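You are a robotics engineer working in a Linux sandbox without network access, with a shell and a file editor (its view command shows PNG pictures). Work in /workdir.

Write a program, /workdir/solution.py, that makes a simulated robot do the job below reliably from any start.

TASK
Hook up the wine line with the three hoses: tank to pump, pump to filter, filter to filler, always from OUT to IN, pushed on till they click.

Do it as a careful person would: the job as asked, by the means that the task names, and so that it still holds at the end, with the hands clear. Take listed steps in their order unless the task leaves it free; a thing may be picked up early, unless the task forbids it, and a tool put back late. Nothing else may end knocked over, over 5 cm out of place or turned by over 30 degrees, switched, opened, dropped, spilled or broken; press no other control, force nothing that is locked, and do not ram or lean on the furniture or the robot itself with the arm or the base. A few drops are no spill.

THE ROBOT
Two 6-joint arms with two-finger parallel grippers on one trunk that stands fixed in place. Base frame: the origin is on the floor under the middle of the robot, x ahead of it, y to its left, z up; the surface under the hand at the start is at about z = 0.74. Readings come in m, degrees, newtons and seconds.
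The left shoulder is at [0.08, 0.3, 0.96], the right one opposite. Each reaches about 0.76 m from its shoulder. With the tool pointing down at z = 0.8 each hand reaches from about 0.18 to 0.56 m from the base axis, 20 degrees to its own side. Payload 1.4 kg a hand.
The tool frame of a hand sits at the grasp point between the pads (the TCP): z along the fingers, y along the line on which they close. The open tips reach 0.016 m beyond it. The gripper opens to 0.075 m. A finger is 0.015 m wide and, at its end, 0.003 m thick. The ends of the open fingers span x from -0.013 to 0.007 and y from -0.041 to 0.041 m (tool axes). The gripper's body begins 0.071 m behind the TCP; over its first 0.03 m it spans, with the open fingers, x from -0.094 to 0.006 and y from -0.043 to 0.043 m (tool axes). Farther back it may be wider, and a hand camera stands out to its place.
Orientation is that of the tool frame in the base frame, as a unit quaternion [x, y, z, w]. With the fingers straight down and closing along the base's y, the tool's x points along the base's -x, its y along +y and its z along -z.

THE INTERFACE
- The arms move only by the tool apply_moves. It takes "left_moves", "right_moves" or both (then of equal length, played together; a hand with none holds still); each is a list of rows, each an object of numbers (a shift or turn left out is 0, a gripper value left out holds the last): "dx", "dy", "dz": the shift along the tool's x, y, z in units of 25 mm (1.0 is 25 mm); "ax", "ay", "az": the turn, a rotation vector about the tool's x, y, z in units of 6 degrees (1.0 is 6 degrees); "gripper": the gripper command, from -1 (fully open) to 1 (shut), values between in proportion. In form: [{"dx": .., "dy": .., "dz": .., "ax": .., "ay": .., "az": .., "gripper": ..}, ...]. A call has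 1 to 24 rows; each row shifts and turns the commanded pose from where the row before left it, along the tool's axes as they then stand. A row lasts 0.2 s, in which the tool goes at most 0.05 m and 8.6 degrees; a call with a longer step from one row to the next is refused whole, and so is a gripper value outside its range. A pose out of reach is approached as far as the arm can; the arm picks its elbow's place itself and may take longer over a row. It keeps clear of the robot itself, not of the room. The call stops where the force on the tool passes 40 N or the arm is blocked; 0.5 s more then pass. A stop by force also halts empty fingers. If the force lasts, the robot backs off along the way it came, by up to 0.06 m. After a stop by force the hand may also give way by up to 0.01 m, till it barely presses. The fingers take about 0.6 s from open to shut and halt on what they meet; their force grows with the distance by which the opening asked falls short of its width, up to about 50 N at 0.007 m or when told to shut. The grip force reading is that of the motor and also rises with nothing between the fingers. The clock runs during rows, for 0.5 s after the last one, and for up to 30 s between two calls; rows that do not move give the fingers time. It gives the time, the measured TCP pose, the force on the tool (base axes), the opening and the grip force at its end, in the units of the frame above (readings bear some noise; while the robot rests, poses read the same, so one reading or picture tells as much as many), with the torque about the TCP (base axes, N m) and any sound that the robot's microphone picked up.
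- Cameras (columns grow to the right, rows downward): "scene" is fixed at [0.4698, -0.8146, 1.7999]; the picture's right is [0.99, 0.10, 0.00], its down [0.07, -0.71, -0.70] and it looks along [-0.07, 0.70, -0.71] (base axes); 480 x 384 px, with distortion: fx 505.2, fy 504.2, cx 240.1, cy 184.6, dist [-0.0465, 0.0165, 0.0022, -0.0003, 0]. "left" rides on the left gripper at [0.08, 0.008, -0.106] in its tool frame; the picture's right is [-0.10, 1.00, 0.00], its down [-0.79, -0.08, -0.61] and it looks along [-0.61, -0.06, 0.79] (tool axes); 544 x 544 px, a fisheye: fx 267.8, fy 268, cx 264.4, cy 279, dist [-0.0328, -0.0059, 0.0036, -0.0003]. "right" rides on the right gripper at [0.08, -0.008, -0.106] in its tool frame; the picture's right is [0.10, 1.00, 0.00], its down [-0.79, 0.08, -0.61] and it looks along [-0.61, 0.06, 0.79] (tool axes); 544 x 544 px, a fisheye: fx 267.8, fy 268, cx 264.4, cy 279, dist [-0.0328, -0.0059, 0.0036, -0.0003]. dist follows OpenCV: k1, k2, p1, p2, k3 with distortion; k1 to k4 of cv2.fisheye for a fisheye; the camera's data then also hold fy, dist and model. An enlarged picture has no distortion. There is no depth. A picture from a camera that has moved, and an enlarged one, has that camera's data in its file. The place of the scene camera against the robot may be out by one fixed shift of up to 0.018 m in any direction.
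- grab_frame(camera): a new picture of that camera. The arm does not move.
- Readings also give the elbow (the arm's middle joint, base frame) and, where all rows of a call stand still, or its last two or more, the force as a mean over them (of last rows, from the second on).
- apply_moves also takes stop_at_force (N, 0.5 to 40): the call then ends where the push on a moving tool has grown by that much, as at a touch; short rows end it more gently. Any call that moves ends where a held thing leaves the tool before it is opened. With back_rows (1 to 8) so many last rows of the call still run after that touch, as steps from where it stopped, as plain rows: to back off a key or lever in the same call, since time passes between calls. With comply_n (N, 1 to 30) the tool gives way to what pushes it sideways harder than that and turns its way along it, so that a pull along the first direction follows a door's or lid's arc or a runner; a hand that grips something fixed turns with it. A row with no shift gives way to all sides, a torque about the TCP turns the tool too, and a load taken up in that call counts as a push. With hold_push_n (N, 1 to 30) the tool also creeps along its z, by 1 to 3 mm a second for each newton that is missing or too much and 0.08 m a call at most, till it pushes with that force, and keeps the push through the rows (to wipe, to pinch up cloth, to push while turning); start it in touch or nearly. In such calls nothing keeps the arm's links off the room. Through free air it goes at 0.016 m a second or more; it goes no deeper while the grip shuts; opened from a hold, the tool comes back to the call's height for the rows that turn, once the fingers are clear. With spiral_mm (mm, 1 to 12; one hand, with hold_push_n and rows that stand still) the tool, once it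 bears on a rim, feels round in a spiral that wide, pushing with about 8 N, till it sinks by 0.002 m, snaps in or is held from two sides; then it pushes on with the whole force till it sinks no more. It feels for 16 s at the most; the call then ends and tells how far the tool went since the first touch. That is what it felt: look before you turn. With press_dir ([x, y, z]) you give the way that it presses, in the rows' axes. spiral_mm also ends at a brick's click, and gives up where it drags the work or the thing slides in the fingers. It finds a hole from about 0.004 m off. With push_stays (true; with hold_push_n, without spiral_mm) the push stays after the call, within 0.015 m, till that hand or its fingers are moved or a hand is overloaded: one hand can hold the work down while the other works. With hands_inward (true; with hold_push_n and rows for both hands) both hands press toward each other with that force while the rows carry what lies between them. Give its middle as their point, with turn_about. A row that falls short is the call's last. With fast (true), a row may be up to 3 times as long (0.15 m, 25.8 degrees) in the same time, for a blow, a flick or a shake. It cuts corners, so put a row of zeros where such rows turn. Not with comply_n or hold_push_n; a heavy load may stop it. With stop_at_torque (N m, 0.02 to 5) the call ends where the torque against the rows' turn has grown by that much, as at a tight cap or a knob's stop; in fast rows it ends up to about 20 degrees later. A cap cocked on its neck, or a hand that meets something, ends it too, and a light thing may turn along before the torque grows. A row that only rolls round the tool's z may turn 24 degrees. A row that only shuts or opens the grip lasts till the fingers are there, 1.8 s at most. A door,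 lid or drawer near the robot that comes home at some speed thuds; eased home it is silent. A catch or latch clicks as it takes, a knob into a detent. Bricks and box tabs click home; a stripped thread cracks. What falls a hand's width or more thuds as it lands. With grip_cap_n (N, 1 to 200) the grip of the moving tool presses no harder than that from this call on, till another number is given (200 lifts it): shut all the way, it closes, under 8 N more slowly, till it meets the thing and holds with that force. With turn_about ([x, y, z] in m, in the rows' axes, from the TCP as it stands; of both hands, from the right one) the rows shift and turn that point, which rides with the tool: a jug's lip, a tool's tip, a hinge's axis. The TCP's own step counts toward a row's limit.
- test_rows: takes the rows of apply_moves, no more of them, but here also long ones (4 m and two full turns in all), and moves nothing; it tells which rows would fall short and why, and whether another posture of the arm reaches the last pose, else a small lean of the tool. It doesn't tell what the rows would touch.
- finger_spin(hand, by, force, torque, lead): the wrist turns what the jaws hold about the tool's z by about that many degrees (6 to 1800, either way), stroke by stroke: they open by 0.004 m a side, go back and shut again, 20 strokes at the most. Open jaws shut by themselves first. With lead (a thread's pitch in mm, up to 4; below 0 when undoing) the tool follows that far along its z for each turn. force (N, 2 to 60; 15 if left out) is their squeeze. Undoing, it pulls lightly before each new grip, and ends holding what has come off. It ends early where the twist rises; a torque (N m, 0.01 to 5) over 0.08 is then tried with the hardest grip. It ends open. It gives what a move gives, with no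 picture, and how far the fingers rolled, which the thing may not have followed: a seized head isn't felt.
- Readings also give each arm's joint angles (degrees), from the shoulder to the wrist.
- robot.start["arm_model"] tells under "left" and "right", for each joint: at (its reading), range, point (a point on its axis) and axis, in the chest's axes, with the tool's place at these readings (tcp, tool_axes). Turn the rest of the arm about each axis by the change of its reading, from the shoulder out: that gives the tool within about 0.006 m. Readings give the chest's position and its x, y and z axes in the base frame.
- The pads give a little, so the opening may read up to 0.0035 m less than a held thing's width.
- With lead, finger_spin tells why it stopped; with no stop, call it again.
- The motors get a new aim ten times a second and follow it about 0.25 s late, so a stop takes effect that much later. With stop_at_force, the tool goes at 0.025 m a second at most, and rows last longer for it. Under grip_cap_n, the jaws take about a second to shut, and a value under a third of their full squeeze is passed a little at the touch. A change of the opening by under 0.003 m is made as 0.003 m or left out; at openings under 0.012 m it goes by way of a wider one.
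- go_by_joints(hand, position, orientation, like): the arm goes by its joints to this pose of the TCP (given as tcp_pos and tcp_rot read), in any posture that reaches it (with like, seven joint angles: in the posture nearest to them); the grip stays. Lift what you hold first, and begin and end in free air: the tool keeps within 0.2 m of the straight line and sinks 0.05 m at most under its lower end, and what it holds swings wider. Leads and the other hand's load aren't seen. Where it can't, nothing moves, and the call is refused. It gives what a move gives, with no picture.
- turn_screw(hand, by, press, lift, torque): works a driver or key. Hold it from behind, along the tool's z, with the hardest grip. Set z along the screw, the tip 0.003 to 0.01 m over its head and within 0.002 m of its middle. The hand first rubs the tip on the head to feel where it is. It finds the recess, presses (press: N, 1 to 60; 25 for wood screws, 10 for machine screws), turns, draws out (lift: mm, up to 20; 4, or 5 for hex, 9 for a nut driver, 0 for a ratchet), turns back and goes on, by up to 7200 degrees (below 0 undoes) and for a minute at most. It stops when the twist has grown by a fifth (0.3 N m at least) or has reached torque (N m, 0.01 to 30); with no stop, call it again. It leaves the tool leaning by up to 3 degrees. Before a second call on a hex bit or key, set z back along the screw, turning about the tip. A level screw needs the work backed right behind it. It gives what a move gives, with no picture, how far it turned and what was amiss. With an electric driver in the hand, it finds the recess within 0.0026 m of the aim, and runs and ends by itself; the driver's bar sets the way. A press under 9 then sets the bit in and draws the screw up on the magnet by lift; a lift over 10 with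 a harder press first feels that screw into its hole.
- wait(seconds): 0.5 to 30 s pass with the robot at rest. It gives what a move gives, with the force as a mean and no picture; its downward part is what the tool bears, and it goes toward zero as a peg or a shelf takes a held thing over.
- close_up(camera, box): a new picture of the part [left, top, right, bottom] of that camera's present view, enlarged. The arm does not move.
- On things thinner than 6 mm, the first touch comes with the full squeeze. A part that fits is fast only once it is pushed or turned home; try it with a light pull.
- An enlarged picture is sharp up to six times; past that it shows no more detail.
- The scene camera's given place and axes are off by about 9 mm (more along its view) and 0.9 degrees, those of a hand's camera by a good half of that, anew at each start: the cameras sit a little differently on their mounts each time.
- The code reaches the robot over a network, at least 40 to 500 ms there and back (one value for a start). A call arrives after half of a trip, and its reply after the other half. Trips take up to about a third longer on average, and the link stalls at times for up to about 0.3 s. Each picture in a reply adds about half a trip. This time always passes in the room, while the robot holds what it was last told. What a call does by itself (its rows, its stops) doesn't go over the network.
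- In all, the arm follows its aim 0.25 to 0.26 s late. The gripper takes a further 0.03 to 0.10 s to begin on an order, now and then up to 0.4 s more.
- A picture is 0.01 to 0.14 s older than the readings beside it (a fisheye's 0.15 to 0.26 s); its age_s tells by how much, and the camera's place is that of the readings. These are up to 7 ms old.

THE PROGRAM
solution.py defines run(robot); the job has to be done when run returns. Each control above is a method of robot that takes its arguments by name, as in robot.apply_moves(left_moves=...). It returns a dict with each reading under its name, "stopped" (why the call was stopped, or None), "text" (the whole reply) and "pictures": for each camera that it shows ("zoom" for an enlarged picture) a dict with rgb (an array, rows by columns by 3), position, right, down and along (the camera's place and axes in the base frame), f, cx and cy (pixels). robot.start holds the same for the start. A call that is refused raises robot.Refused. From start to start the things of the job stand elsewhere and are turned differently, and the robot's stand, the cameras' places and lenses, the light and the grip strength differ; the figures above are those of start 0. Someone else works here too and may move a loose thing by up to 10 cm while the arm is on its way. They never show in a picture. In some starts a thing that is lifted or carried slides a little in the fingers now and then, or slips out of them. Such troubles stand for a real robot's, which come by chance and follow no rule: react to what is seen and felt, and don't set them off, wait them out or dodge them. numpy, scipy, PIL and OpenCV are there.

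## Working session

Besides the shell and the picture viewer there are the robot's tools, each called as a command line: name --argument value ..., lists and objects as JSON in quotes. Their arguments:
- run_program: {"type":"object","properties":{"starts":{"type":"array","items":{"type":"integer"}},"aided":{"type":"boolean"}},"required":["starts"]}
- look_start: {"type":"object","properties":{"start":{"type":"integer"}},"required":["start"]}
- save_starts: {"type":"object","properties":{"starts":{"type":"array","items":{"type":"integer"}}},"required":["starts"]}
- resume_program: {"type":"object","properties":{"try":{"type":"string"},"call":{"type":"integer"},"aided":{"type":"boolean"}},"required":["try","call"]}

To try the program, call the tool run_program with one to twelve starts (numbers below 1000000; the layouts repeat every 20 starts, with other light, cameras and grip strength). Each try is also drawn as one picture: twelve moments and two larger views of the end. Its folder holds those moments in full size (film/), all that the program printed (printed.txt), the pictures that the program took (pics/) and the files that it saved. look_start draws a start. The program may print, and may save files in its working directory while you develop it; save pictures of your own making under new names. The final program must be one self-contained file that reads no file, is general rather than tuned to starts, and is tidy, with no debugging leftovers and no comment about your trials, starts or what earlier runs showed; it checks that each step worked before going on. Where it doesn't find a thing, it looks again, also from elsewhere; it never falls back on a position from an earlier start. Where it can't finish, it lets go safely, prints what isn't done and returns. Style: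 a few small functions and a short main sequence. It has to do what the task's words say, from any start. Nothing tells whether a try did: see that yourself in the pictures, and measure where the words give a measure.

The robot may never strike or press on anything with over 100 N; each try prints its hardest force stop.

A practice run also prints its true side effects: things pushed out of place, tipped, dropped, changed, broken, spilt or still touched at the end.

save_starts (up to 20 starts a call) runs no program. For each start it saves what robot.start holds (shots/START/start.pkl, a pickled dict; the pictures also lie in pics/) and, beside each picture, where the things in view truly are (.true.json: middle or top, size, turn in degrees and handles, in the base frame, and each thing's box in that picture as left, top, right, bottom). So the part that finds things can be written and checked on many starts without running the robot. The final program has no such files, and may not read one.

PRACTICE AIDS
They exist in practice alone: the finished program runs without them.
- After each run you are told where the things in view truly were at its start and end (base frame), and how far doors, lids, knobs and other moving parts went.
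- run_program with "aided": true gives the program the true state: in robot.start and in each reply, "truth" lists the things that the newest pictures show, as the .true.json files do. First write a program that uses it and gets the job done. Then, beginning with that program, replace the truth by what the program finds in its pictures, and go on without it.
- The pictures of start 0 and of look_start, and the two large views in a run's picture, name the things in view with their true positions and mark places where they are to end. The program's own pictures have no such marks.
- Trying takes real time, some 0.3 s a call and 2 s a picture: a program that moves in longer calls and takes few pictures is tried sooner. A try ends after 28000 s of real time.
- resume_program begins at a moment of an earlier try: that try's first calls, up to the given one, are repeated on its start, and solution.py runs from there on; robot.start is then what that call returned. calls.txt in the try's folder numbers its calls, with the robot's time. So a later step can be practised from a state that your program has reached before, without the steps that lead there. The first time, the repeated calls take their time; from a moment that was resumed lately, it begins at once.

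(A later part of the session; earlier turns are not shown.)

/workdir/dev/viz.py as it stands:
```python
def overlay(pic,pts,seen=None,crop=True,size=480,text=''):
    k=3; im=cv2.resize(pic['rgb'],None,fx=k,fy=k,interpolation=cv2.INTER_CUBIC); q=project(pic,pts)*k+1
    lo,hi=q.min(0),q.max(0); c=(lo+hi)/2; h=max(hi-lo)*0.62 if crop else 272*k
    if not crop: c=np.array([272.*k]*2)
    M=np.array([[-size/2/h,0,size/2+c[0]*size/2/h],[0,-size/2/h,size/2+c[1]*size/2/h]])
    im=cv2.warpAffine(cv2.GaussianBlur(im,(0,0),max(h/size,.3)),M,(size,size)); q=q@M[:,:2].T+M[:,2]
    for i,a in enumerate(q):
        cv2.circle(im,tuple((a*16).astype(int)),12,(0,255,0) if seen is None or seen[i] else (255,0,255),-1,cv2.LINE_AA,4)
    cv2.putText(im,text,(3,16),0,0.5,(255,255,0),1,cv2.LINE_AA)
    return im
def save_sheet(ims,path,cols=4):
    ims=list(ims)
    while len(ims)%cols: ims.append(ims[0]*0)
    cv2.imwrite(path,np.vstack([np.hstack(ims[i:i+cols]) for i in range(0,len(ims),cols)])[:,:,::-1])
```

View /workdir/runs/032_start39/fits0.png

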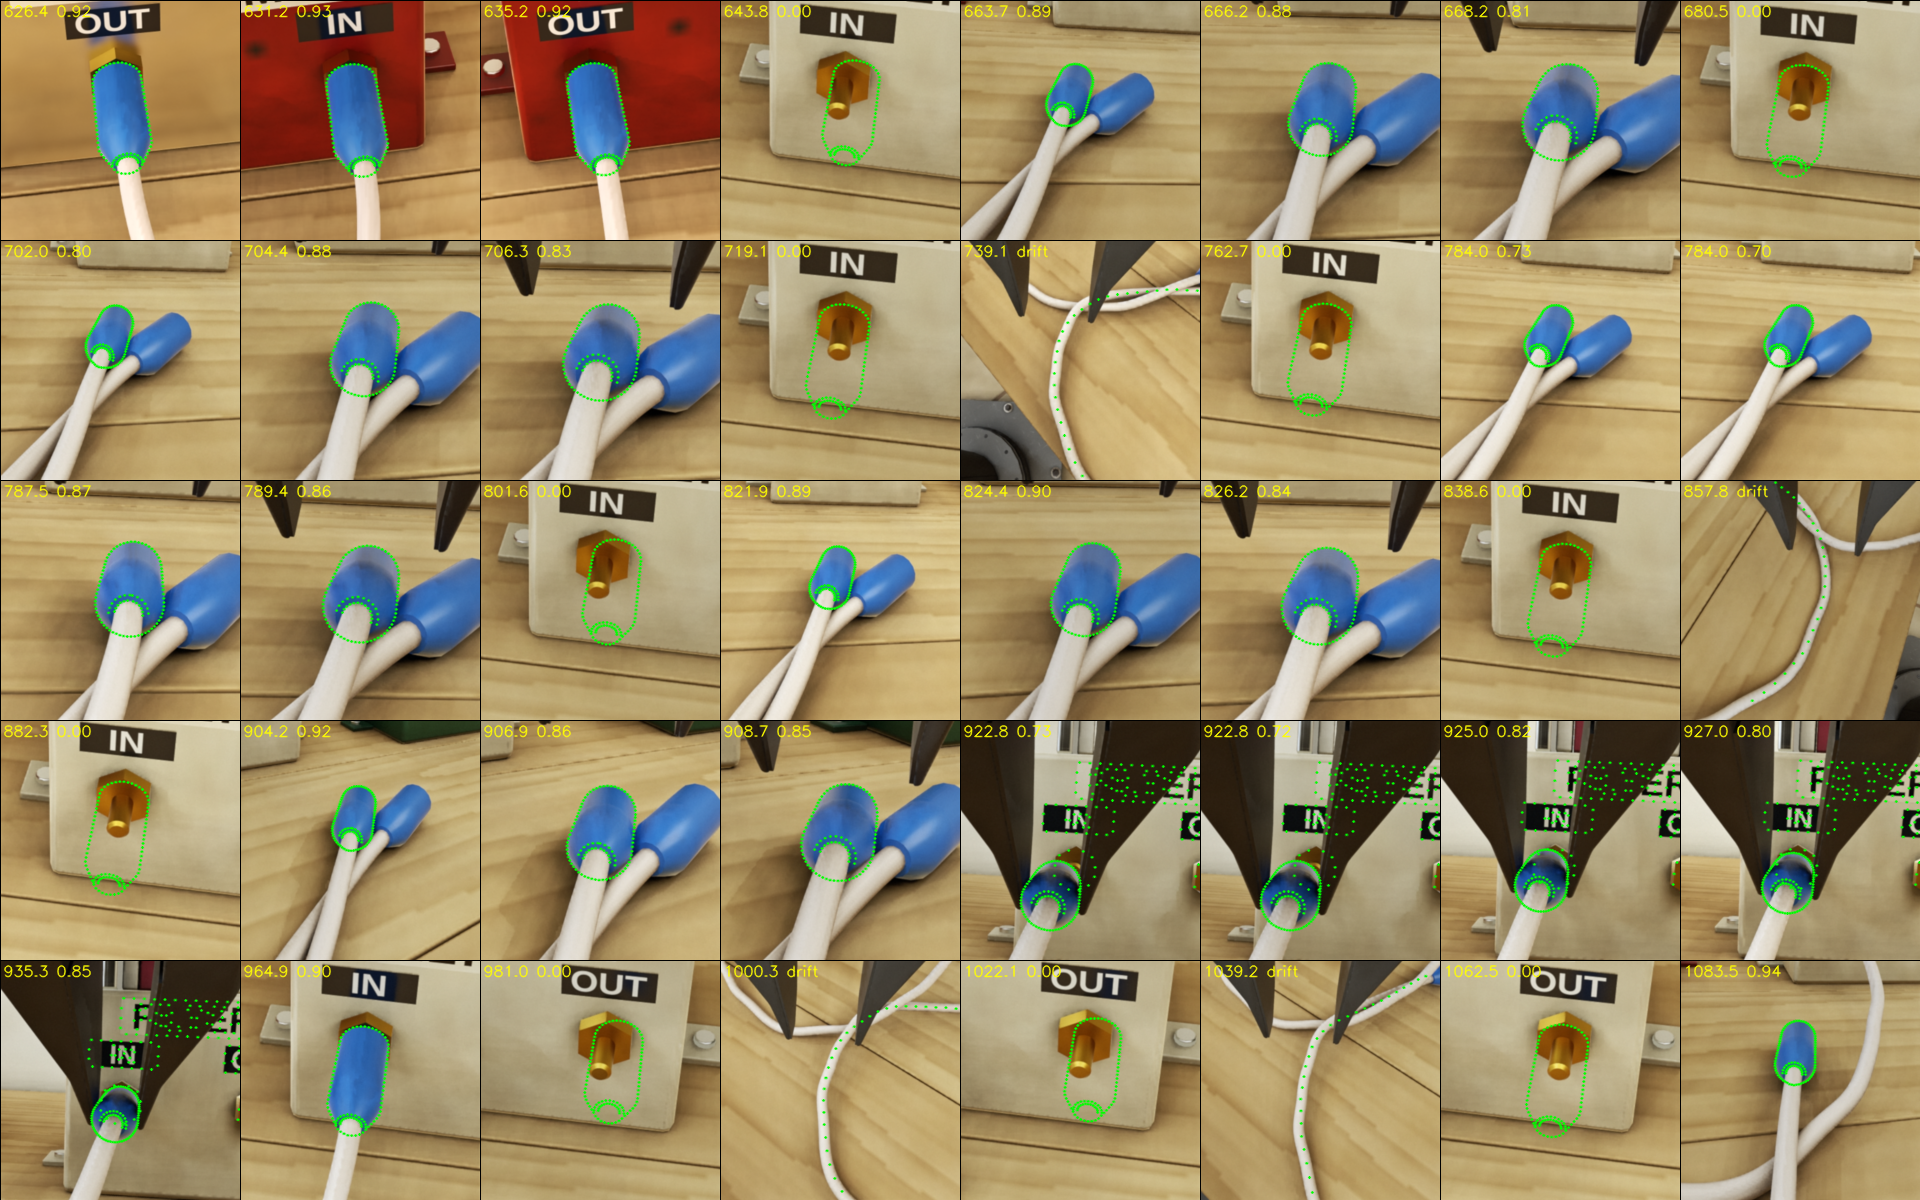

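```bash
cd /workdir; ls dev; cat dev/mk.sh; wc -l dev/p*.py
```

```text
ba.pkl
ba.py
ba2.pkl
ba2.py
base.py
cfit.py
data.py
debug.py
exp1.py
exp10.py
exp11.py
exp12.py
exp13.py
exp2.py
exp3.py
exp4.py
exp5.py
exp6.py
exp7.py
exp8.py
exp9.py
faces.npy
faces.pkl
font.py
geo.py
kin.py
lg.sh
mk.sh
mkexp.py
mkres.py
old_p1c_v4.py
old_p2_v3.py
old_p2_v5.py
old_p3_v1.py
old_p3_v2.py
old_p3_v3.py
old_p3_v4.py
old_p3_v5.py
p1_head.py
p1b_tips.py
p1c_map.py
p2_hand.py
p3_job.py
rect.py
resume_head.py
sheet.py
t1.py
t10.py
t11.py
t12.py
t13.py
t14.py
t15.py
t16.py
t17.py
t18.py
t19.py
t2.py
t20.py
t21.py
t3.py
t4.py
t5.py
t6.py
t7.py
t8.py
t9.py
viz.py
#!/bin/bash
cd /workdir/dev
if [ "$1" = final ]; then cat p1_head.py p1b_tips.py p1c_map.py p2_hand.py p3_job.py > ../solution.py
else cat p1_head.py p1b_tips.py p1c_map.py p2_hand.py p3_job.py viz.py debug.py > ../solution.py; fi
python3 -c "exec(open('/workdir/solution.py').read())"
  357 dev/p1_head.py
   30 dev/p1b_tips.py
  112 dev/p1c_map.py
  120 dev/p2_hand.py
  522 dev/p3_job.py
 1141 total
```

```bash
cd /workdir; cat dev/p2_hand.py
```

```text
# ---------------------------------------------------------------- the hands

STILL = {"dx": 0.0}
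STIFFNESS = np.array([200, 400, 1, 400, 15, 11, 6])  # of the joints, roughly, in N m per radian


def rows_between(start, end, step):
    shift, spin = end[0] - start[0], degrees_of(start[1].T @ end[1])
    count = min(int(max(np.linalg.norm(shift) / step, np.linalg.norm(spin) / 7)) + 1, 21)
    return [dict(zip(("dx", "dy", "dz", "ax", "ay", "az"),
                     [*(shift @ start[1] @ turn(spin * i / count) / count / 0.025).tolist(),
                      *(spin / count / 6).tolist()])) for i in range(count)]


class Hand:
    def __init__(self, robot, side):
        self.robot, self.side, self.sign = robot, side, 1 if side == "left" else -1
        self.model, self.clicked, self.popped = robot.start["arm_model"][side], False, False
        self.note(robot.start)
        self.lens = robot.start["pictures"][side]
        eye, axes = camera_pose(self.lens)
        self.mount = within(self.pose, eye), self.pose[1].T @ axes

    def note(self, reply):
        self.pose = np.array(reply[self.side + "_tcp_pos"]), Rotation.from_quat(reply[self.side + "_tcp_rot"]).as_matrix()
        self.width, self.angles = reply[self.side + "_grip_width"], np.array(reply[self.side + "_joint angles"])
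        self.force = np.array(reply[self.side + "_ft_force"])
        self.listen(reply)

    def listen(self, reply):
        self.clicked |= "snap" in str(reply.get("heard"))
        self.popped |= "pop" in str(reply.get("heard"))

    def play(self, rows, **options):
        try:
            reply = self.robot.apply_moves(**{self.side + "_moves": rows}, **options)
        except self.robot.Refused as refusal:
            raise Trouble(f"a move of the {self.side} hand was refused: {refusal}")
        self.note(reply)
        return reply

    def nudge(self, by, step):
        """Shift the hand's aim; the move may be stopped."""
        self.play(rows_between(self.pose, (self.pose[0] + by, self.pose[1]), step) + [STILL] * 2)

    def feel(self, pose, force=9):
        """Go slowly toward a pose; tell whether something was touched on the way."""
        return bool(self.play(rows_between(self.pose, pose, 0.002) + [STILL] * 2, stop_at_force=force)["stopped"])

    def move(self, pose, step=0.035):
        """Go through free air to a pose."""
        stopped = self.play(rows_between(self.pose, pose, step) + [STILL] * 2)["stopped"]
        if stopped:
            raise Trouble(f"the {self.side} hand was stopped: {stopped}")

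    def travel(self, pose):
        """Go to a far pose; where the robot's own body bars the straight way, go round in front of it."""
        self.move(pose)
        if np.linalg.norm(self.pose[0] - pose[0]) > 0.04:
            self.move((np.array([0.39, self.pose[0][1], TABLE + 0.2]), tool_rot(15)))
            self.move(pose)

    def shift(self, by, step=0.02):
        self.move((self.pose[0] + by, self.pose[1]), step)

    def arm_at(self, angles):
        """The tool's pose at these joint angles, and each joint's axis and a point on it, from the chest."""
        origin, rot, joints = np.zeros(3), np.eye(3), []
        for angle, at, point, axis in zip(angles, self.model["at"], self.model["point"], self.model["axis"]):
            axis, pivot = rot @ axis, origin + rot @ point
            joints.append((axis, pivot))
            spin = turn(axis * (angle - at))
            origin, rot = pivot + spin @ (origin - pivot), spin @ rot
        return (origin + rot @ self.model["tcp"], rot @ np.transpose(self.model["tool_axes"])), joints

    def press(self, aim, point, force, spin):
        """Change the soft joints' aim so as to push harder at a point and to turn about it.

        Gives the new aim, or None where the arm could push no more and has gone slack.
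        """
        (tcp, _), joints = self.arm_at(self.angles)
        levers = np.array([[*np.cross(axis, tcp + point - self.pose[0] - pivot), *axis] for axis, pivot in joints])
        new = aim + np.degrees(levers[:, :3] @ force / STIFFNESS) + np.linalg.pinv(levers.T, 0.01) @ [0, 0, 0, *spin]
        stopped = self.play(rows_between(self.arm_at(aim)[0], self.arm_at(new)[0], 0.006) + [STILL] * 3)["stopped"]
        return None if stopped else new

    def open(self, width):
        self.play([{"gripper": 1 - 2 * width / 0.075}, STILL])

    def look(self, point, radius):
        """An enlarged picture of what lies within a radius of a point."""
        eye, axes = place(self.pose, self.mount[0]), self.pose[1] @ self.mount[1]
        lens = dict(self.lens, position=eye, right=axes[:, 0], down=axes[:, 1], along=axes[:, 2])
        half = np.clip(lens["f"] * np.arctan2(radius, np.linalg.norm(point - eye)), 30, 250)
        middle = np.clip(project(lens, point), half, len(lens["rgb"]) - half)
        box = [int(v) for v in (*(middle - half), *(middle + half))]
        reply = self.robot.close_up(camera=self.side, box=box)
        self.listen(reply)
        return dict(reply["pictures"]["zoom"], position=eye)

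    def find_own_fingertips(self):
        """Correct the camera's place on the hand, once two pictures agree on where the fingertips are."""
        found = []
        for y, width in ((0.25, 0.075), (0.25, 0.036), (0.30, 0.055), (0.35, 0.045), (0.20, 0.065), (0.28, 0.04)):
            self.move((np.array([0.32, self.sign * y, TABLE + 0.12]), tool_rot(0)))
            self.open(width)
            tip = fingertips_middle(self.look(place(self.pose, FINGERTIP), width / 2 + 0.024), self.pose, self.width)
            for other in found:
                if np.linalg.norm(tip - other) < 1.5 * MM and np.linalg.norm(tip - FINGERTIP) < 25 * MM:
                    self.mount = self.mount[0] + FINGERTIP - (tip + other) / 2, self.mount[1]
                    return
            found.append(tip)
        raise Trouble(f"the {self.side} camera does not show its fingertips")

    def park(self):
        parked = np.array([0.33, self.sign * 0.42, TABLE + 0.22]), tool_rot(30)
        if np.linalg.norm(self.pose[0] - parked[0]) > 0.02:
            self.travel(parked)
```

```bash
cd /workdir; cat dev/p3_job.py
```

```text
def take_turn(hands, y):
    """The hand on the side of y; the other one gets out of its way."""
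    hand, other = hands if y > 0 else hands[::-1]
    other.park()
    return hand


# ---------------------------------------------------------------- the grip

GRIP_TILT, UPRIGHT = 45, -8
GRIP_POINT, GRIP_OPENING = np.array([-25, 0, -7]) * MM, 0.033
HAND_OUTLINE = np.array([(x, side * y, z) for x, y, z in ((-94, 43, -71), (-13, 22, 16), (85, 15, -106))
                         for side in (-1, 1)]) * MM
STAND_FRONT, STAND_TOP = 0.195, 0.866  # the robot's own stand, as it bounds that outline


def gripping(coupling, offset=0.0, tilt=GRIP_TILT):
    """The pose of the tool that holds a coupling, or stands off from it by an offset in the coupling's axes."""
    rot = coupling[1] @ tool_rot(tilt)
    return place(coupling, GRIP_POINT + offset) - rot @ FINGERTIP, rot


def room(tool, ports):
    """The room to spare for a hand at this pose: to the machines, what is plugged on them, and the robot's stand."""
    x, _, z = place(tool, HAND_OUTLINE).T
    faces = [port.place[0] - 0.028 - 0.045 * (port.filled and abs(port.place[1] - tool[0][1]) < 0.045) for port in ports]
    return min(min(faces) - x.max(), x[z < STAND_TOP].min() - STAND_FRONT)


# ---------------------------------------------------------------- finding the machines and the hoses

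class Port:
    """front: the machine's name and its ports from left to right. centre: the origin of that front."""

    def __init__(self, front, word, centre):
        self.front, self.word, self.centre = front, word, centre
        self.offset = port_offsets(front[1])[word] * MM * Y
        self.place = centre + self.offset
        self.filled, self.clicked, self.traced = False, False, False
        self.pushes, self.draws, self.misses = 0, 0, 0

    def __str__(self):
        return f"{self.front[0]} {self.word}"

    def check(self, short):
        """Whether the port is done, given how far short of home a coupling is seen on it.

        A click may go unheard, and a small gap that outlasts push after push is an error of sight.
        """
        if short > 0.02:
            self.clicked, self.traced, self.pushes = False, False, 0
        self.filled = (self.clicked or self.pushes > 1) and short < min(0.1 + 0.5 * self.pushes, 2) * MM
        return self.filled


def search_fronts(pic, fronts, near, half_width, half_depth):
    """For each machine that shows near a point: the share of its edges that fit, its front and its pose."""
    matches = match_fronts(pic, fronts, (near, np.eye(3)), spaced(half_depth, 0.012), spaced(6, 3), half_width, 0.06, MM)
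    found = {}
    for front, (score, pose) in sorted(matches.items(), key=lambda match: -match[1][0]):
        if score > 0.5 and front[0] not in found and all(np.linalg.norm(pose[0] - f[2][0]) > 0.08 for f in found.values()):
            pose, count = fit_front(pic, front, pose, 0.012, 3)
            pose, count = fit_front(pic, front, pose, 0.004, 3)
            found[front[0]] = count / len(front_edges(*front)[0]), front, pose
    return found


def find_ports(hands):
    """Read the machines' labels, from more than one place if need be."""
    fronts = [(name, words) for name in PORT_WORDS for words in permutations(PORT_WORDS[name])]
    known = {}
    for views, y in enumerate((0.2, -0.2, 0.35, -0.35, 0.05, -0.05)):
        hand = take_turn(hands, y)
        hand.open(0.075)
        hand.move((np.array([0.34, y, TABLE + 0.21]), tool_rot(GRIP_TILT)))
        for aside in (0.13, -0.13):
            near = np.array([0.55, y + aside, TABLE + PORT_HEIGHT * MM])
            for name, (share, front, pose) in search_fronts(hand.look(near + 0.03 * Z, 0.17), fronts, near, 0.16, 0.12).items():
                if share > known.get(name, (0.9,))[0]:
                    upright = hand.pose[0] + within(pose, pose[0] - hand.pose[0] + pose[0])
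                    known[name] = share, front, np.array([*upright[:2], near[2]])
        if len(known) == len(PORT_WORDS):
            return {(name, word): Port(front, word, centre) for name, (_, front, centre) in known.items() for word in front[1]}
    raise Trouble("cannot find " + ", ".join(set(PORT_WORDS) - set(known)))


def view_from_above(hands, link, aside):
    """Pictures of the table before a link's machines, with the camera put in place by one machine's front."""
    middle = (link[0].centre + link[1].centre) / 2 + aside * Y
    hand = take_turn(hands, middle[1])
    hand.travel((np.array([0.32 + (middle[0] - 0.5) / 2, middle[1], TABLE + 0.29]), tool_rot(10)))
    hand.open(0)
    fits = [(*fit, port) for port in link
            for fit in search_fronts(hand.look(port.centre + 0.02 * Z, 0.12), [port.front], port.centre, 0.06, 0.04).values()]
    if not fits or max(fit[0] for fit in fits) < 0.6:
        raise Trouble("no machine shows from above")
    _, _, seen, port = max(fits, key=lambda fit: fit[0])
    pics = [hand.look(np.array([0.33, middle[1] + y, TABLE]), 0.24) for y in (0.27, 0, -0.27)]
    return [dict(pic, position=port.centre + within(seen, pic["position"]),
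                 **{axis: pic[axis] @ seen[1] for axis in ("right", "down", "along")}) for pic in pics]


def lying(point, degrees, ahead):
    """The pose of a coupling on the table whose mouth is so far ahead of a point (x, y)."""
    rot = turn(degrees * Z)
    return np.array([*point, TABLE + PROFILE[0, 1]]) + rot @ X * ahead, rot


class Overview:
    """The loose couplings, then those that are plugged in on this link; and which of them share a hose."""

    def __init__(self, pics, link, ports):
        self.ports, self.eye = ports, pics[0]["position"]
        self.blue, self.white = table_map(pics)
        plugs = {port: self.shadow(port.place - (NUT_DEPTH * MM + LENGTH / 2) * X) for port in ports if port.filled}
        self.ends = [right_way_round(self.white, at, degrees) for at, degrees in find_couplings(self.blue, self.white)
                     if all(np.linalg.norm((at - spot) / [0.045, 0.028]) > 1 for spot in plugs.values())]
        self.loose = range(len(self.ends))
        self.ends += [(plugs[port], 0.0) for port in link if port.filled]
        raised = 0.035 * (np.arange(len(self.ends)) >= len(self.loose))
        self.hoses = [hoses_from(self.white, end, self.ends, HOSE_LENGTH + raised + more) for end, more in zip(self.ends, raised)]
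        costs = np.array([[cost for cost, _ in row] for row in self.hoses])
        self.mates = pair_up(np.minimum(costs, costs.T), tuple(range(len(costs))))[1]

    def shadow(self, point):
        """Where a point above the table shows on the map."""
        return (self.eye + (point - self.eye) * (MAP_LEVEL - self.eye[2]) / (point[2] - self.eye[2]))[:2]

    def end_for(self, port, other):
        """The free end of the hose on the link's other port, or else the outermost end of a free hose."""
        if other.filled:
            return self.mates.get(len(self.loose))
        return max(self.mates, key=lambda i: (port.place - other.place)[1] * self.ends[i][0][1], default=None)

    def joined(self):
        """Whether one hose runs from the link's one port to the other."""
        return self.mates.get(len(self.loose)) == len(self.loose) + 1


class Hose:
    """A loose end on the map: its coupling, the hose behind it as far as it lies flat, and what else lies about."""

    def __init__(self, view, end):
        self.view, self.end, self.coupling = view, end, lying(*view.ends[end], LENGTH / 2)
        mate = view.mates[end]
        (cost, track), (back_cost, back) = view.hoses[end][mate], view.hoses[mate][end]
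        track = track if cost < back_cost + 5 else back[::-1]
        self.track = track if mate in view.loose else track[:len(track) // 2]
        own = np.zeros(MAP_SIZE, np.uint8)
        for points, width in ((track, 15), (place(self.coupling, np.outer([-8, -30], X * MM)), 32)):
            cv2.polylines(own, [((points[:, :2] - MAP_CORNER) / MM)[:, ::-1].round().astype(np.int32)], False, 1, width)
        self.own = np.dstack([view.blue * own, view.white * own]).astype(np.float32)
        self.others = smooth(np.maximum(view.white, view.blue) * (1 - own), 2)

    def hindrance(self, grip, tilt=GRIP_TILT):
        """How much is in the way of a hand that grips there. Under 1 it is free."""
        fingers = np.array(list(product(range(-36, -9, 4), range(-24, 25, 4), [0]))) * MM
        return (on_map(self.others, place(grip, fingers)).max() / 0.55
                + max(0, -room(gripping(grip, tilt=tilt), self.view.ports)) / 0.003)

    def neighbour(self):
        """The end of another hose that lies right beside this one, if any."""
        view = self.view
        for end in set(view.loose) & set(view.mates) - {self.end, view.mates[self.end]}:
            if np.linalg.norm(view.ends[end][0] - view.ends[self.end][0]) < 0.05:
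                return Hose(view, end)
        return None

    def handholds(self):
        """Poses at which to take the hose, each with a cost: far from the coupling, or along with another hose.

        Between two places where another hose comes close, it may run along on top, unseen.
        """
        path = np.vstack([place(self.coupling, np.outer([0, -1, -2, -3, -4], X * STRIDE))[:, :2], self.track])
        touched = on_map(ndimage.maximum_filter(self.others, 35), path) > 0.55
        shared = ndimage.binary_closing(np.pad(touched, 14), np.ones(13))[14:-14]
        yield self.coupling, 1.5 * shared[3]
        for i in range(7, len(path) - 2):
            degrees = (heading(path[i - 2] - path[i + 2]) + 90) % 180 - 90
            yield lying(path[i], degrees, -GRIP_POINT[0]), 1.5 * shared[i - 2:i + 3].any() + min(0.08 * i - 0.48, 0.01 * i + 0.6)

    def way_out(self, least):
        """Where and with what tilt to take the hose, and how to shift it, by at least so far, to free its coupling.

        Shifts along the hose are preferred: across it, it springs back.
        """
        at, rot = self.coupling
        shifts = [np.array([x, y, 0]) for x in spaced(0.13, 0.01) for y in spaced(0.08, 0.01) if np.hypot(x, y) > least]
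        margins = 0.4 * least * np.array([X + Y, X - Y, -X + Y, -X - Y])
        shift = min(shifts, key=lambda by: np.linalg.norm(by @ rot * [1, 2, 0]) / 0.06
                    + sum(self.hindrance((at + by + margin, rot)) for margin in margins) / 2)
        options = []
        for (grip, cost), tilt in product(self.handholds(), (GRIP_TILT, UPRIGHT)):
            cramped = max(0, -room(gripping(grip, shift @ grip[1], tilt), self.view.ports)) / 0.01
            twisted = max(0, abs(heading(grip[1] @ X)) + tilt / 2 - 67) / 15
            options.append((cost + self.hindrance(grip, tilt) + cramped + twisted, grip, tilt, shift))
        return min(options, key=lambda option: option[0])[1:]

    def drift(self, pic, point):
        """How far from its place on the map a picture from close by shows the hose round a point."""
        near = np.pad(np.dstack(table_map([pic])).astype(np.float32), ((100, 100), (100, 100), (0, 0)))
        i, j = ((point[:2] - MAP_CORNER) / MM).astype(int) + 100
        stencil = np.pad(self.own, ((100, 100), (100, 100), (0, 0)))[i - 30:i + 61, j - 50:j + 51]
        scores = cv2.matchTemplate(near[i - 60:i + 91, j - 80:j + 81], stencil, cv2.TM_CCORR) / (stencil ** 2).sum()
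        offsets = np.dstack(np.indices(scores.shape)) - 30
        best = np.unravel_index((scores - (offsets ** 2).sum(2) / 70 ** 2).argmax(), scores.shape)
        if scores[best] < 0.35:
            raise Trouble("the hose is not where it was")
        return np.array([*offsets[best], 0]) * MM


# ---------------------------------------------------------------- handling a coupling

ENTERED, HOME = -17.5 * MM, -6 * MM  # where the mouth is, from the foot of the nipple
BORE, LEAD = 0.5 * MM * Z, 1.1 * MM * Z  # the nipple's axis on the front, and how high over it to come in
LEVEL_VIEW, STEEP_VIEW = (np.array([-0.09, 0, 0.05]), GRIP_TILT), (np.array([-0.075, 0, 0.11]), 20)


def see_coupling(pic, guess, offs, off_yaw, off_pitch):
    """The coupling nearest to a guess, looked for ever farther from it."""
    best = None, 0.5
    for off in offs:
        best = max(best, fit_coupling(pic, guess, off, off_yaw, off_pitch), key=lambda fit: fit[1])
        if best[1] > 0.75:
            break
    if best[0] is None:
        raise Trouble("the coupling is not where it was")
    return best[0]


def pick(hand, coupling, crowded=False):
    """Close in on a coupling by sight and take it; give its pose in the hand."""
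    hand.open(GRIP_OPENING)
    for height, offs, off_yaw in ((0.075, (0.012, 0.024), 12), (0.04, (0.008,), 3), (0.023, (0.005,), 2)):
        hand.move(gripping(coupling, height * (Z - X / 4)), 0.03)
        coupling = see_coupling(hand.look(place(coupling, -0.02 * X), 0.025 + offs[-1]), coupling, offs, off_yaw, 4)
    if crowded:
        hand.open(0.022)  # lets a finger down between two couplings
    hand.feel(gripping(coupling))
    if (np.abs((hand.pose[0] - gripping(coupling)[0]) @ coupling[1]) > [0.005, 0.005, 0.0035]).any():
        raise Trouble("the fingers do not get round the coupling")
    hand.open(0)
    if abs(hand.width - 2 * PROFILE[0, 1]) > 2.5 * MM:
        raise Trouble("the fingers did not close on the coupling alone")
    return seen_from(hand.pose, coupling)


def draw_clear(hands, hose, least):
    """Shift a hemmed-in end over the table to where its coupling can be taken, but tear nothing off."""
    grip, tilt, shift = hose.way_out(least)
    spot = place(grip, GRIP_POINT)
    hand = take_turn(hands, spot[1] + shift[1] / 2)
    try:
        hand.open(GRIP_OPENING)
        hand.move(gripping(grip, 0.13 * Z - 0.02 * X, tilt))
        hand.move(gripping(grip, 0.07 * Z, tilt))
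        grip = grip[0] + hose.drift(hand.look(spot + 0.015 * X, 0.08), spot), grip[1]
        hand.move(gripping(grip, 0.025 * Z, tilt), 0.015)
        if not any(hand.feel(gripping(grip, -depth * Z, tilt)) for depth in (0.008, 0.03)):
            raise Trouble("the fingers do not get down to the hose")
        hand.open(0.004)
        hand.shift(0.01 * Z)
        if hand.feel((hand.pose[0] + shift, hand.pose[1]), 12):
            raise Trouble("the hose is caught")
        hand.shift(-0.005 * Z)
    finally:
        let_go(hand)


def let_go(hand):
    hand.open(GRIP_OPENING)
    hand.nudge(hand.pose[1][:, 2] * [-0.05, -0.05, 0] + 0.06 * Z, 0.015)


class Docking:
    """A port, and the coupling for it, as a hand's camera sees them."""

    def __init__(self, hand, port, offset, tilt):
        self.hand, self.port, self.held = hand, port, None
        for aside in (0, 0.025, -0.025):
            hand.travel(gripping((port.place, np.eye(3)), offset + aside * Y, tilt))
            hand.open(0.075)
            found = search_fronts(hand.look(port.centre + 0.02 * Z, 0.085), [port.front], port.centre, 0.04, 0.025)
            if found:
                self.front = found[port.front[0]][2]
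                return
        raise Trouble(f"{port} does not show")

    def seat(self):
        """The pose of a coupling that is pushed home."""
        return place(self.front, self.port.offset + BORE + HOME * X), self.front[1]

    def occupant(self):
        """The pose of the coupling that is on the port, if any, and how far short of home it is."""
        pic = self.hand.look(place(self.seat(), -0.015 * X), 0.04)
        coupling, share = fit_coupling(pic, self.seat(), 0.0088, 1, 4)
        eye, mouth = (within(self.front, point) - self.port.offset - BORE for point in (pic["position"], coupling[0]))
        if share < 0.6 or np.linalg.norm(mouth[1:]) > 5 * MM:
            return None, np.inf
        return coupling, HOME - (mouth + (mouth - eye) * mouth[2] / (eye[2] - mouth[2]))[0]

    def coupling(self):
        return attached(self.hand.pose, self.held)

    def mouth(self):
        """Where the held coupling's mouth is, from the foot of the nipple."""
        return within(self.front, self.coupling()[0]) - self.port.offset - BORE

    def look(self, off):
        hand = self.hand
        if hand.width < 0.014:
            raise Trouble("the coupling slipped out")
        pic = hand.look(place(self.front, self.port.offset + 0.012 * Z), 0.056)
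        front, count = fit_front(pic, self.port.front, self.front, off, 1)
        if count < 80:
            raise Trouble(f"lost sight of {self.port}")
        self.front = place(front, self.port.offset) - self.front[1] @ self.port.offset, self.front[1]
        self.held = seen_from(hand.pose, see_coupling(pic, self.coupling(), (0.006, 0.012), 1, 8))

    def steer(self, mouth, step=0.015):
        """Bring the mouth to a place before the port, and the coupling in line with the nipple."""
        at, rot = self.coupling()
        spin = self.front[1] @ rot.T
        self.hand.move((at + mouth - self.mouth() - spin @ (at - self.hand.pose[0]), spin @ self.hand.pose[1]), step)

    def check_grip(self):
        body, fingers = within(self.held, HAND_OUTLINE)[[0, 2], 0]
        if body > -6.5 * MM or fingers > -3 * MM:
            raise Trouble("the coupling has slid too far in the fingers")

    def carry(self):
        back = min(0, -0.075 - self.mouth()[0])
        self.hand.shift(np.array([back / 2, 0, 0.015]), 0.01)
        self.hand.shift(np.array([back / 2, 0, 0.05]))
        self.steer(np.array([-0.075, 0, 0.022]), 0.025)
        self.steer(np.array([-0.055, 0, 0]))
        self.look(0.012)

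    def line_up(self):
        """Bring the mouth to the nipple's tip and onto it, from a little above: the soft arm sinks as it pushes."""
        for stand_off in (0.035, 0.027, 0.025, 0.024, 0.023):
            self.check_grip()
            self.steer(LEAD - stand_off * X)
            self.look(0.006)
            if stand_off < 0.03 and np.linalg.norm((self.mouth() - LEAD)[1:]) < 1 * MM:
                break
        self.hand.nudge(self.front[1] @ (LEAD - 0.017 * X - self.mouth()), 0.002)

    def entered(self):
        return self.mouth()[0] > ENTERED and np.linalg.norm(self.mouth()[1:]) < 2 * MM

    def push(self):
        """Push ever harder, till a little past the click, and ease off; False where it only bore on the rim."""
        hand, aim, on, past_click = self.hand, self.hand.angles, True, 0
        for step in range(30):
            at, rot = self.coupling()
            down = max(1.5, -0.45 * hand.force[0] - 3)  # spares the wrist at a hard push
            aim = hand.press(aim, at, 3.5 * X + (hand.force - down * Z) * [0, 0.6, 0.6],
                             0.4 * degrees_of(self.front[1] @ rot.T))
            past_click += hand.clicked
            if step == 2:
                self.look(0.006)
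                on = hand.clicked or self.entered()
            if aim is None or not on or past_click > 2 or np.linalg.norm(hand.force) > 35 or self.mouth()[0] > 3 * MM:
                break
        for _ in range(4):
            if aim is not None and hand.force[0] < -7:
                aim = hand.press(aim, self.coupling()[0], 0.6 * hand.force, np.zeros(3))
        return on

    def plug(self):
        """Push the held coupling home and let go."""
        self.hand.clicked = False
        for _ in range(4):
            if not self.entered():
                self.line_up()
            self.check_grip()
            if self.push():
                self.port.clicked |= self.hand.clicked
                self.port.pushes += 1
                return let_go(self.hand)
            self.hand.nudge(self.front[1] @ X * (-0.036 - self.mouth()[0]), 0.003)
            self.look(0.008)
        raise Trouble("the coupling does not find the nipple")

    def unplug(self):
        """Pull ever harder, till the held coupling comes off, and lay it down."""
        hand, aim = self.hand, self.hand.angles
        for _ in range(15):
            if aim is not None and self.mouth()[0] > -0.03:
                aim = hand.press(aim, self.coupling()[0], -3.5 * X + hand.force * [0, 0.6, 0.6], np.zeros(3))
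        lay_down(hand, self.port)


def lay_down(hand, port):
    """Put a coupling that is still in the fingers back on the table, and clear the hand."""
    if 0.003 < hand.width < GRIP_OPENING - 0.005 and hand.pose[0][2] > TABLE + 0.035:
        hand.nudge(min(0, port.place[0] - 0.13 - hand.pose[0][0]) * X, 0.01)
        hand.nudge((TABLE + 0.032 - hand.pose[0][2]) * Z, 0.01)
    let_go(hand)


@contextmanager
def clearing_up(hand, port):
    """Where a step goes wrong, nothing stays in the fingers."""
    try:
        yield
    except MISHAPS:
        lay_down(hand, port)
        raise


# ---------------------------------------------------------------- the job

PASSES, ATTEMPTS = 8, 8


def overviews(hands, link, ports):
    """One hose may hide another, so each overview of a link is taken from another place."""
    for aside in (0, 0.1, -0.1, 0.17, -0.17):
        with suppress(Trouble):
            aside += 0.03 * np.sin(2 * sum(port.draws + port.misses for port in link))
            yield Overview(view_from_above(hands, link, aside), link, ports)


def find_hose(hands, link, port, ports):
    for view in overviews(hands, link, ports):
        end = view.end_for(port, link[port is link[0]])
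        if end is not None:
            return Hose(view, end)
    raise Trouble("no coupling for it in sight")


def fetch(hands, link, port, ports):
    """Bring the right coupling to an empty port and push it on; one that is hemmed in is only drawn clear."""
    hose = find_hose(hands, link, port, ports)
    hindrance = hose.hindrance(hose.coupling)
    if port.misses > 2 or hindrance + port.misses / 2 > min(1 + port.draws / 2, 2.5):
        port.draws, port.misses = port.draws + 1, 0
        if port.draws % 2 == 0:
            hose = hose.neighbour() or hose
        draw_clear(hands, hose, 0.012 + 0.018 * min(port.draws, 4))
        return
    port.misses += 1
    hand = take_turn(hands, hose.coupling[0][1] + port.place[1])
    docking = Docking(hand, port, *LEVEL_VIEW)
    with clearing_up(hand, port):
        docking.held = pick(hand, hose.coupling, crowded=hindrance > 1)
        docking.carry()
        docking.plug()


def take_again(hands, port, action):
    """Take hold of the coupling that is on a port, to push it home or to pull it off."""
    hand = take_turn(hands, port.place[1])
    docking = Docking(hand, port, *LEVEL_VIEW)
    with clearing_up(hand, port):
        docking.held = pick(hand, docking.occupant()[0] or docking.seat())
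        docking.look(0.012)
        action(docking)


def hook_up(hands, link, port, ports):
    """Work at a port till its coupling has clicked and is seen to sit home; tell whether it did from the first."""
    for attempt in range(ATTEMPTS + 1):
        if any(hand.popped for hand in hands):
            raise Trouble("a coupling was heard to come off")
        try:
            coupling, short = Docking(take_turn(hands, port.place[1]), port, *STEEP_VIEW).occupant()
            if port.check(short):
                return attempt == 0
            if attempt == ATTEMPTS:
                break
            if coupling:
                take_again(hands, port, Docking.plug)
            else:
                fetch(hands, link, port, ports)
        except MISHAPS as trouble:
            print(f"{port}: {trouble}")
    raise Trouble(f"{port} could not be hooked up")


def connect(hands, link, ports):
    """Join an OUT to an IN by one and the same hose; tell whether they were joined from the first."""
    outlet, inlet = link
    ready = all([hook_up(hands, link, port, ports) for port in link])
    if not (outlet.traced and inlet.traced):
        if not any(view.joined() for view in islice(overviews(hands, link, ports), 3)):
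            take_again(hands, inlet, Docking.unplug)
            raise Trouble(f"the hose on {inlet} was not the one from {outlet}")
        outlet.traced = inlet.traced = True
    return ready


def hook_up_line(hands, ports):
    """Go along the line, from the tank on, till a whole pass finds nothing left to do."""
    links = [(ports[source, "OUT"], ports[sink, "IN"]) for source, sink in LINE]
    for _ in range(PASSES):
        for hand in hands:
            hand.popped = False
        try:
            if all([connect(hands, link, ports.values()) for link in links]):
                return
        except MISHAPS as trouble:
            print(f"Checking the line again: {trouble}")
    raise Trouble("not sure of " + ", ".join(str(port) for port in ports.values() if not (port.filled and port.traced)))


def run(robot):
    hands = Hand(robot, "left"), Hand(robot, "right")
    try:
        for hand in hands:
            hand.find_own_fingertips()
        hook_up_line(hands, find_ports(hands))
        print("The line is hooked up.")
    except MISHAPS as trouble:
        print(f"The line is not hooked up: {trouble}")
    for hand in hands:
        with suppress(Trouble):
            hand.park()
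```

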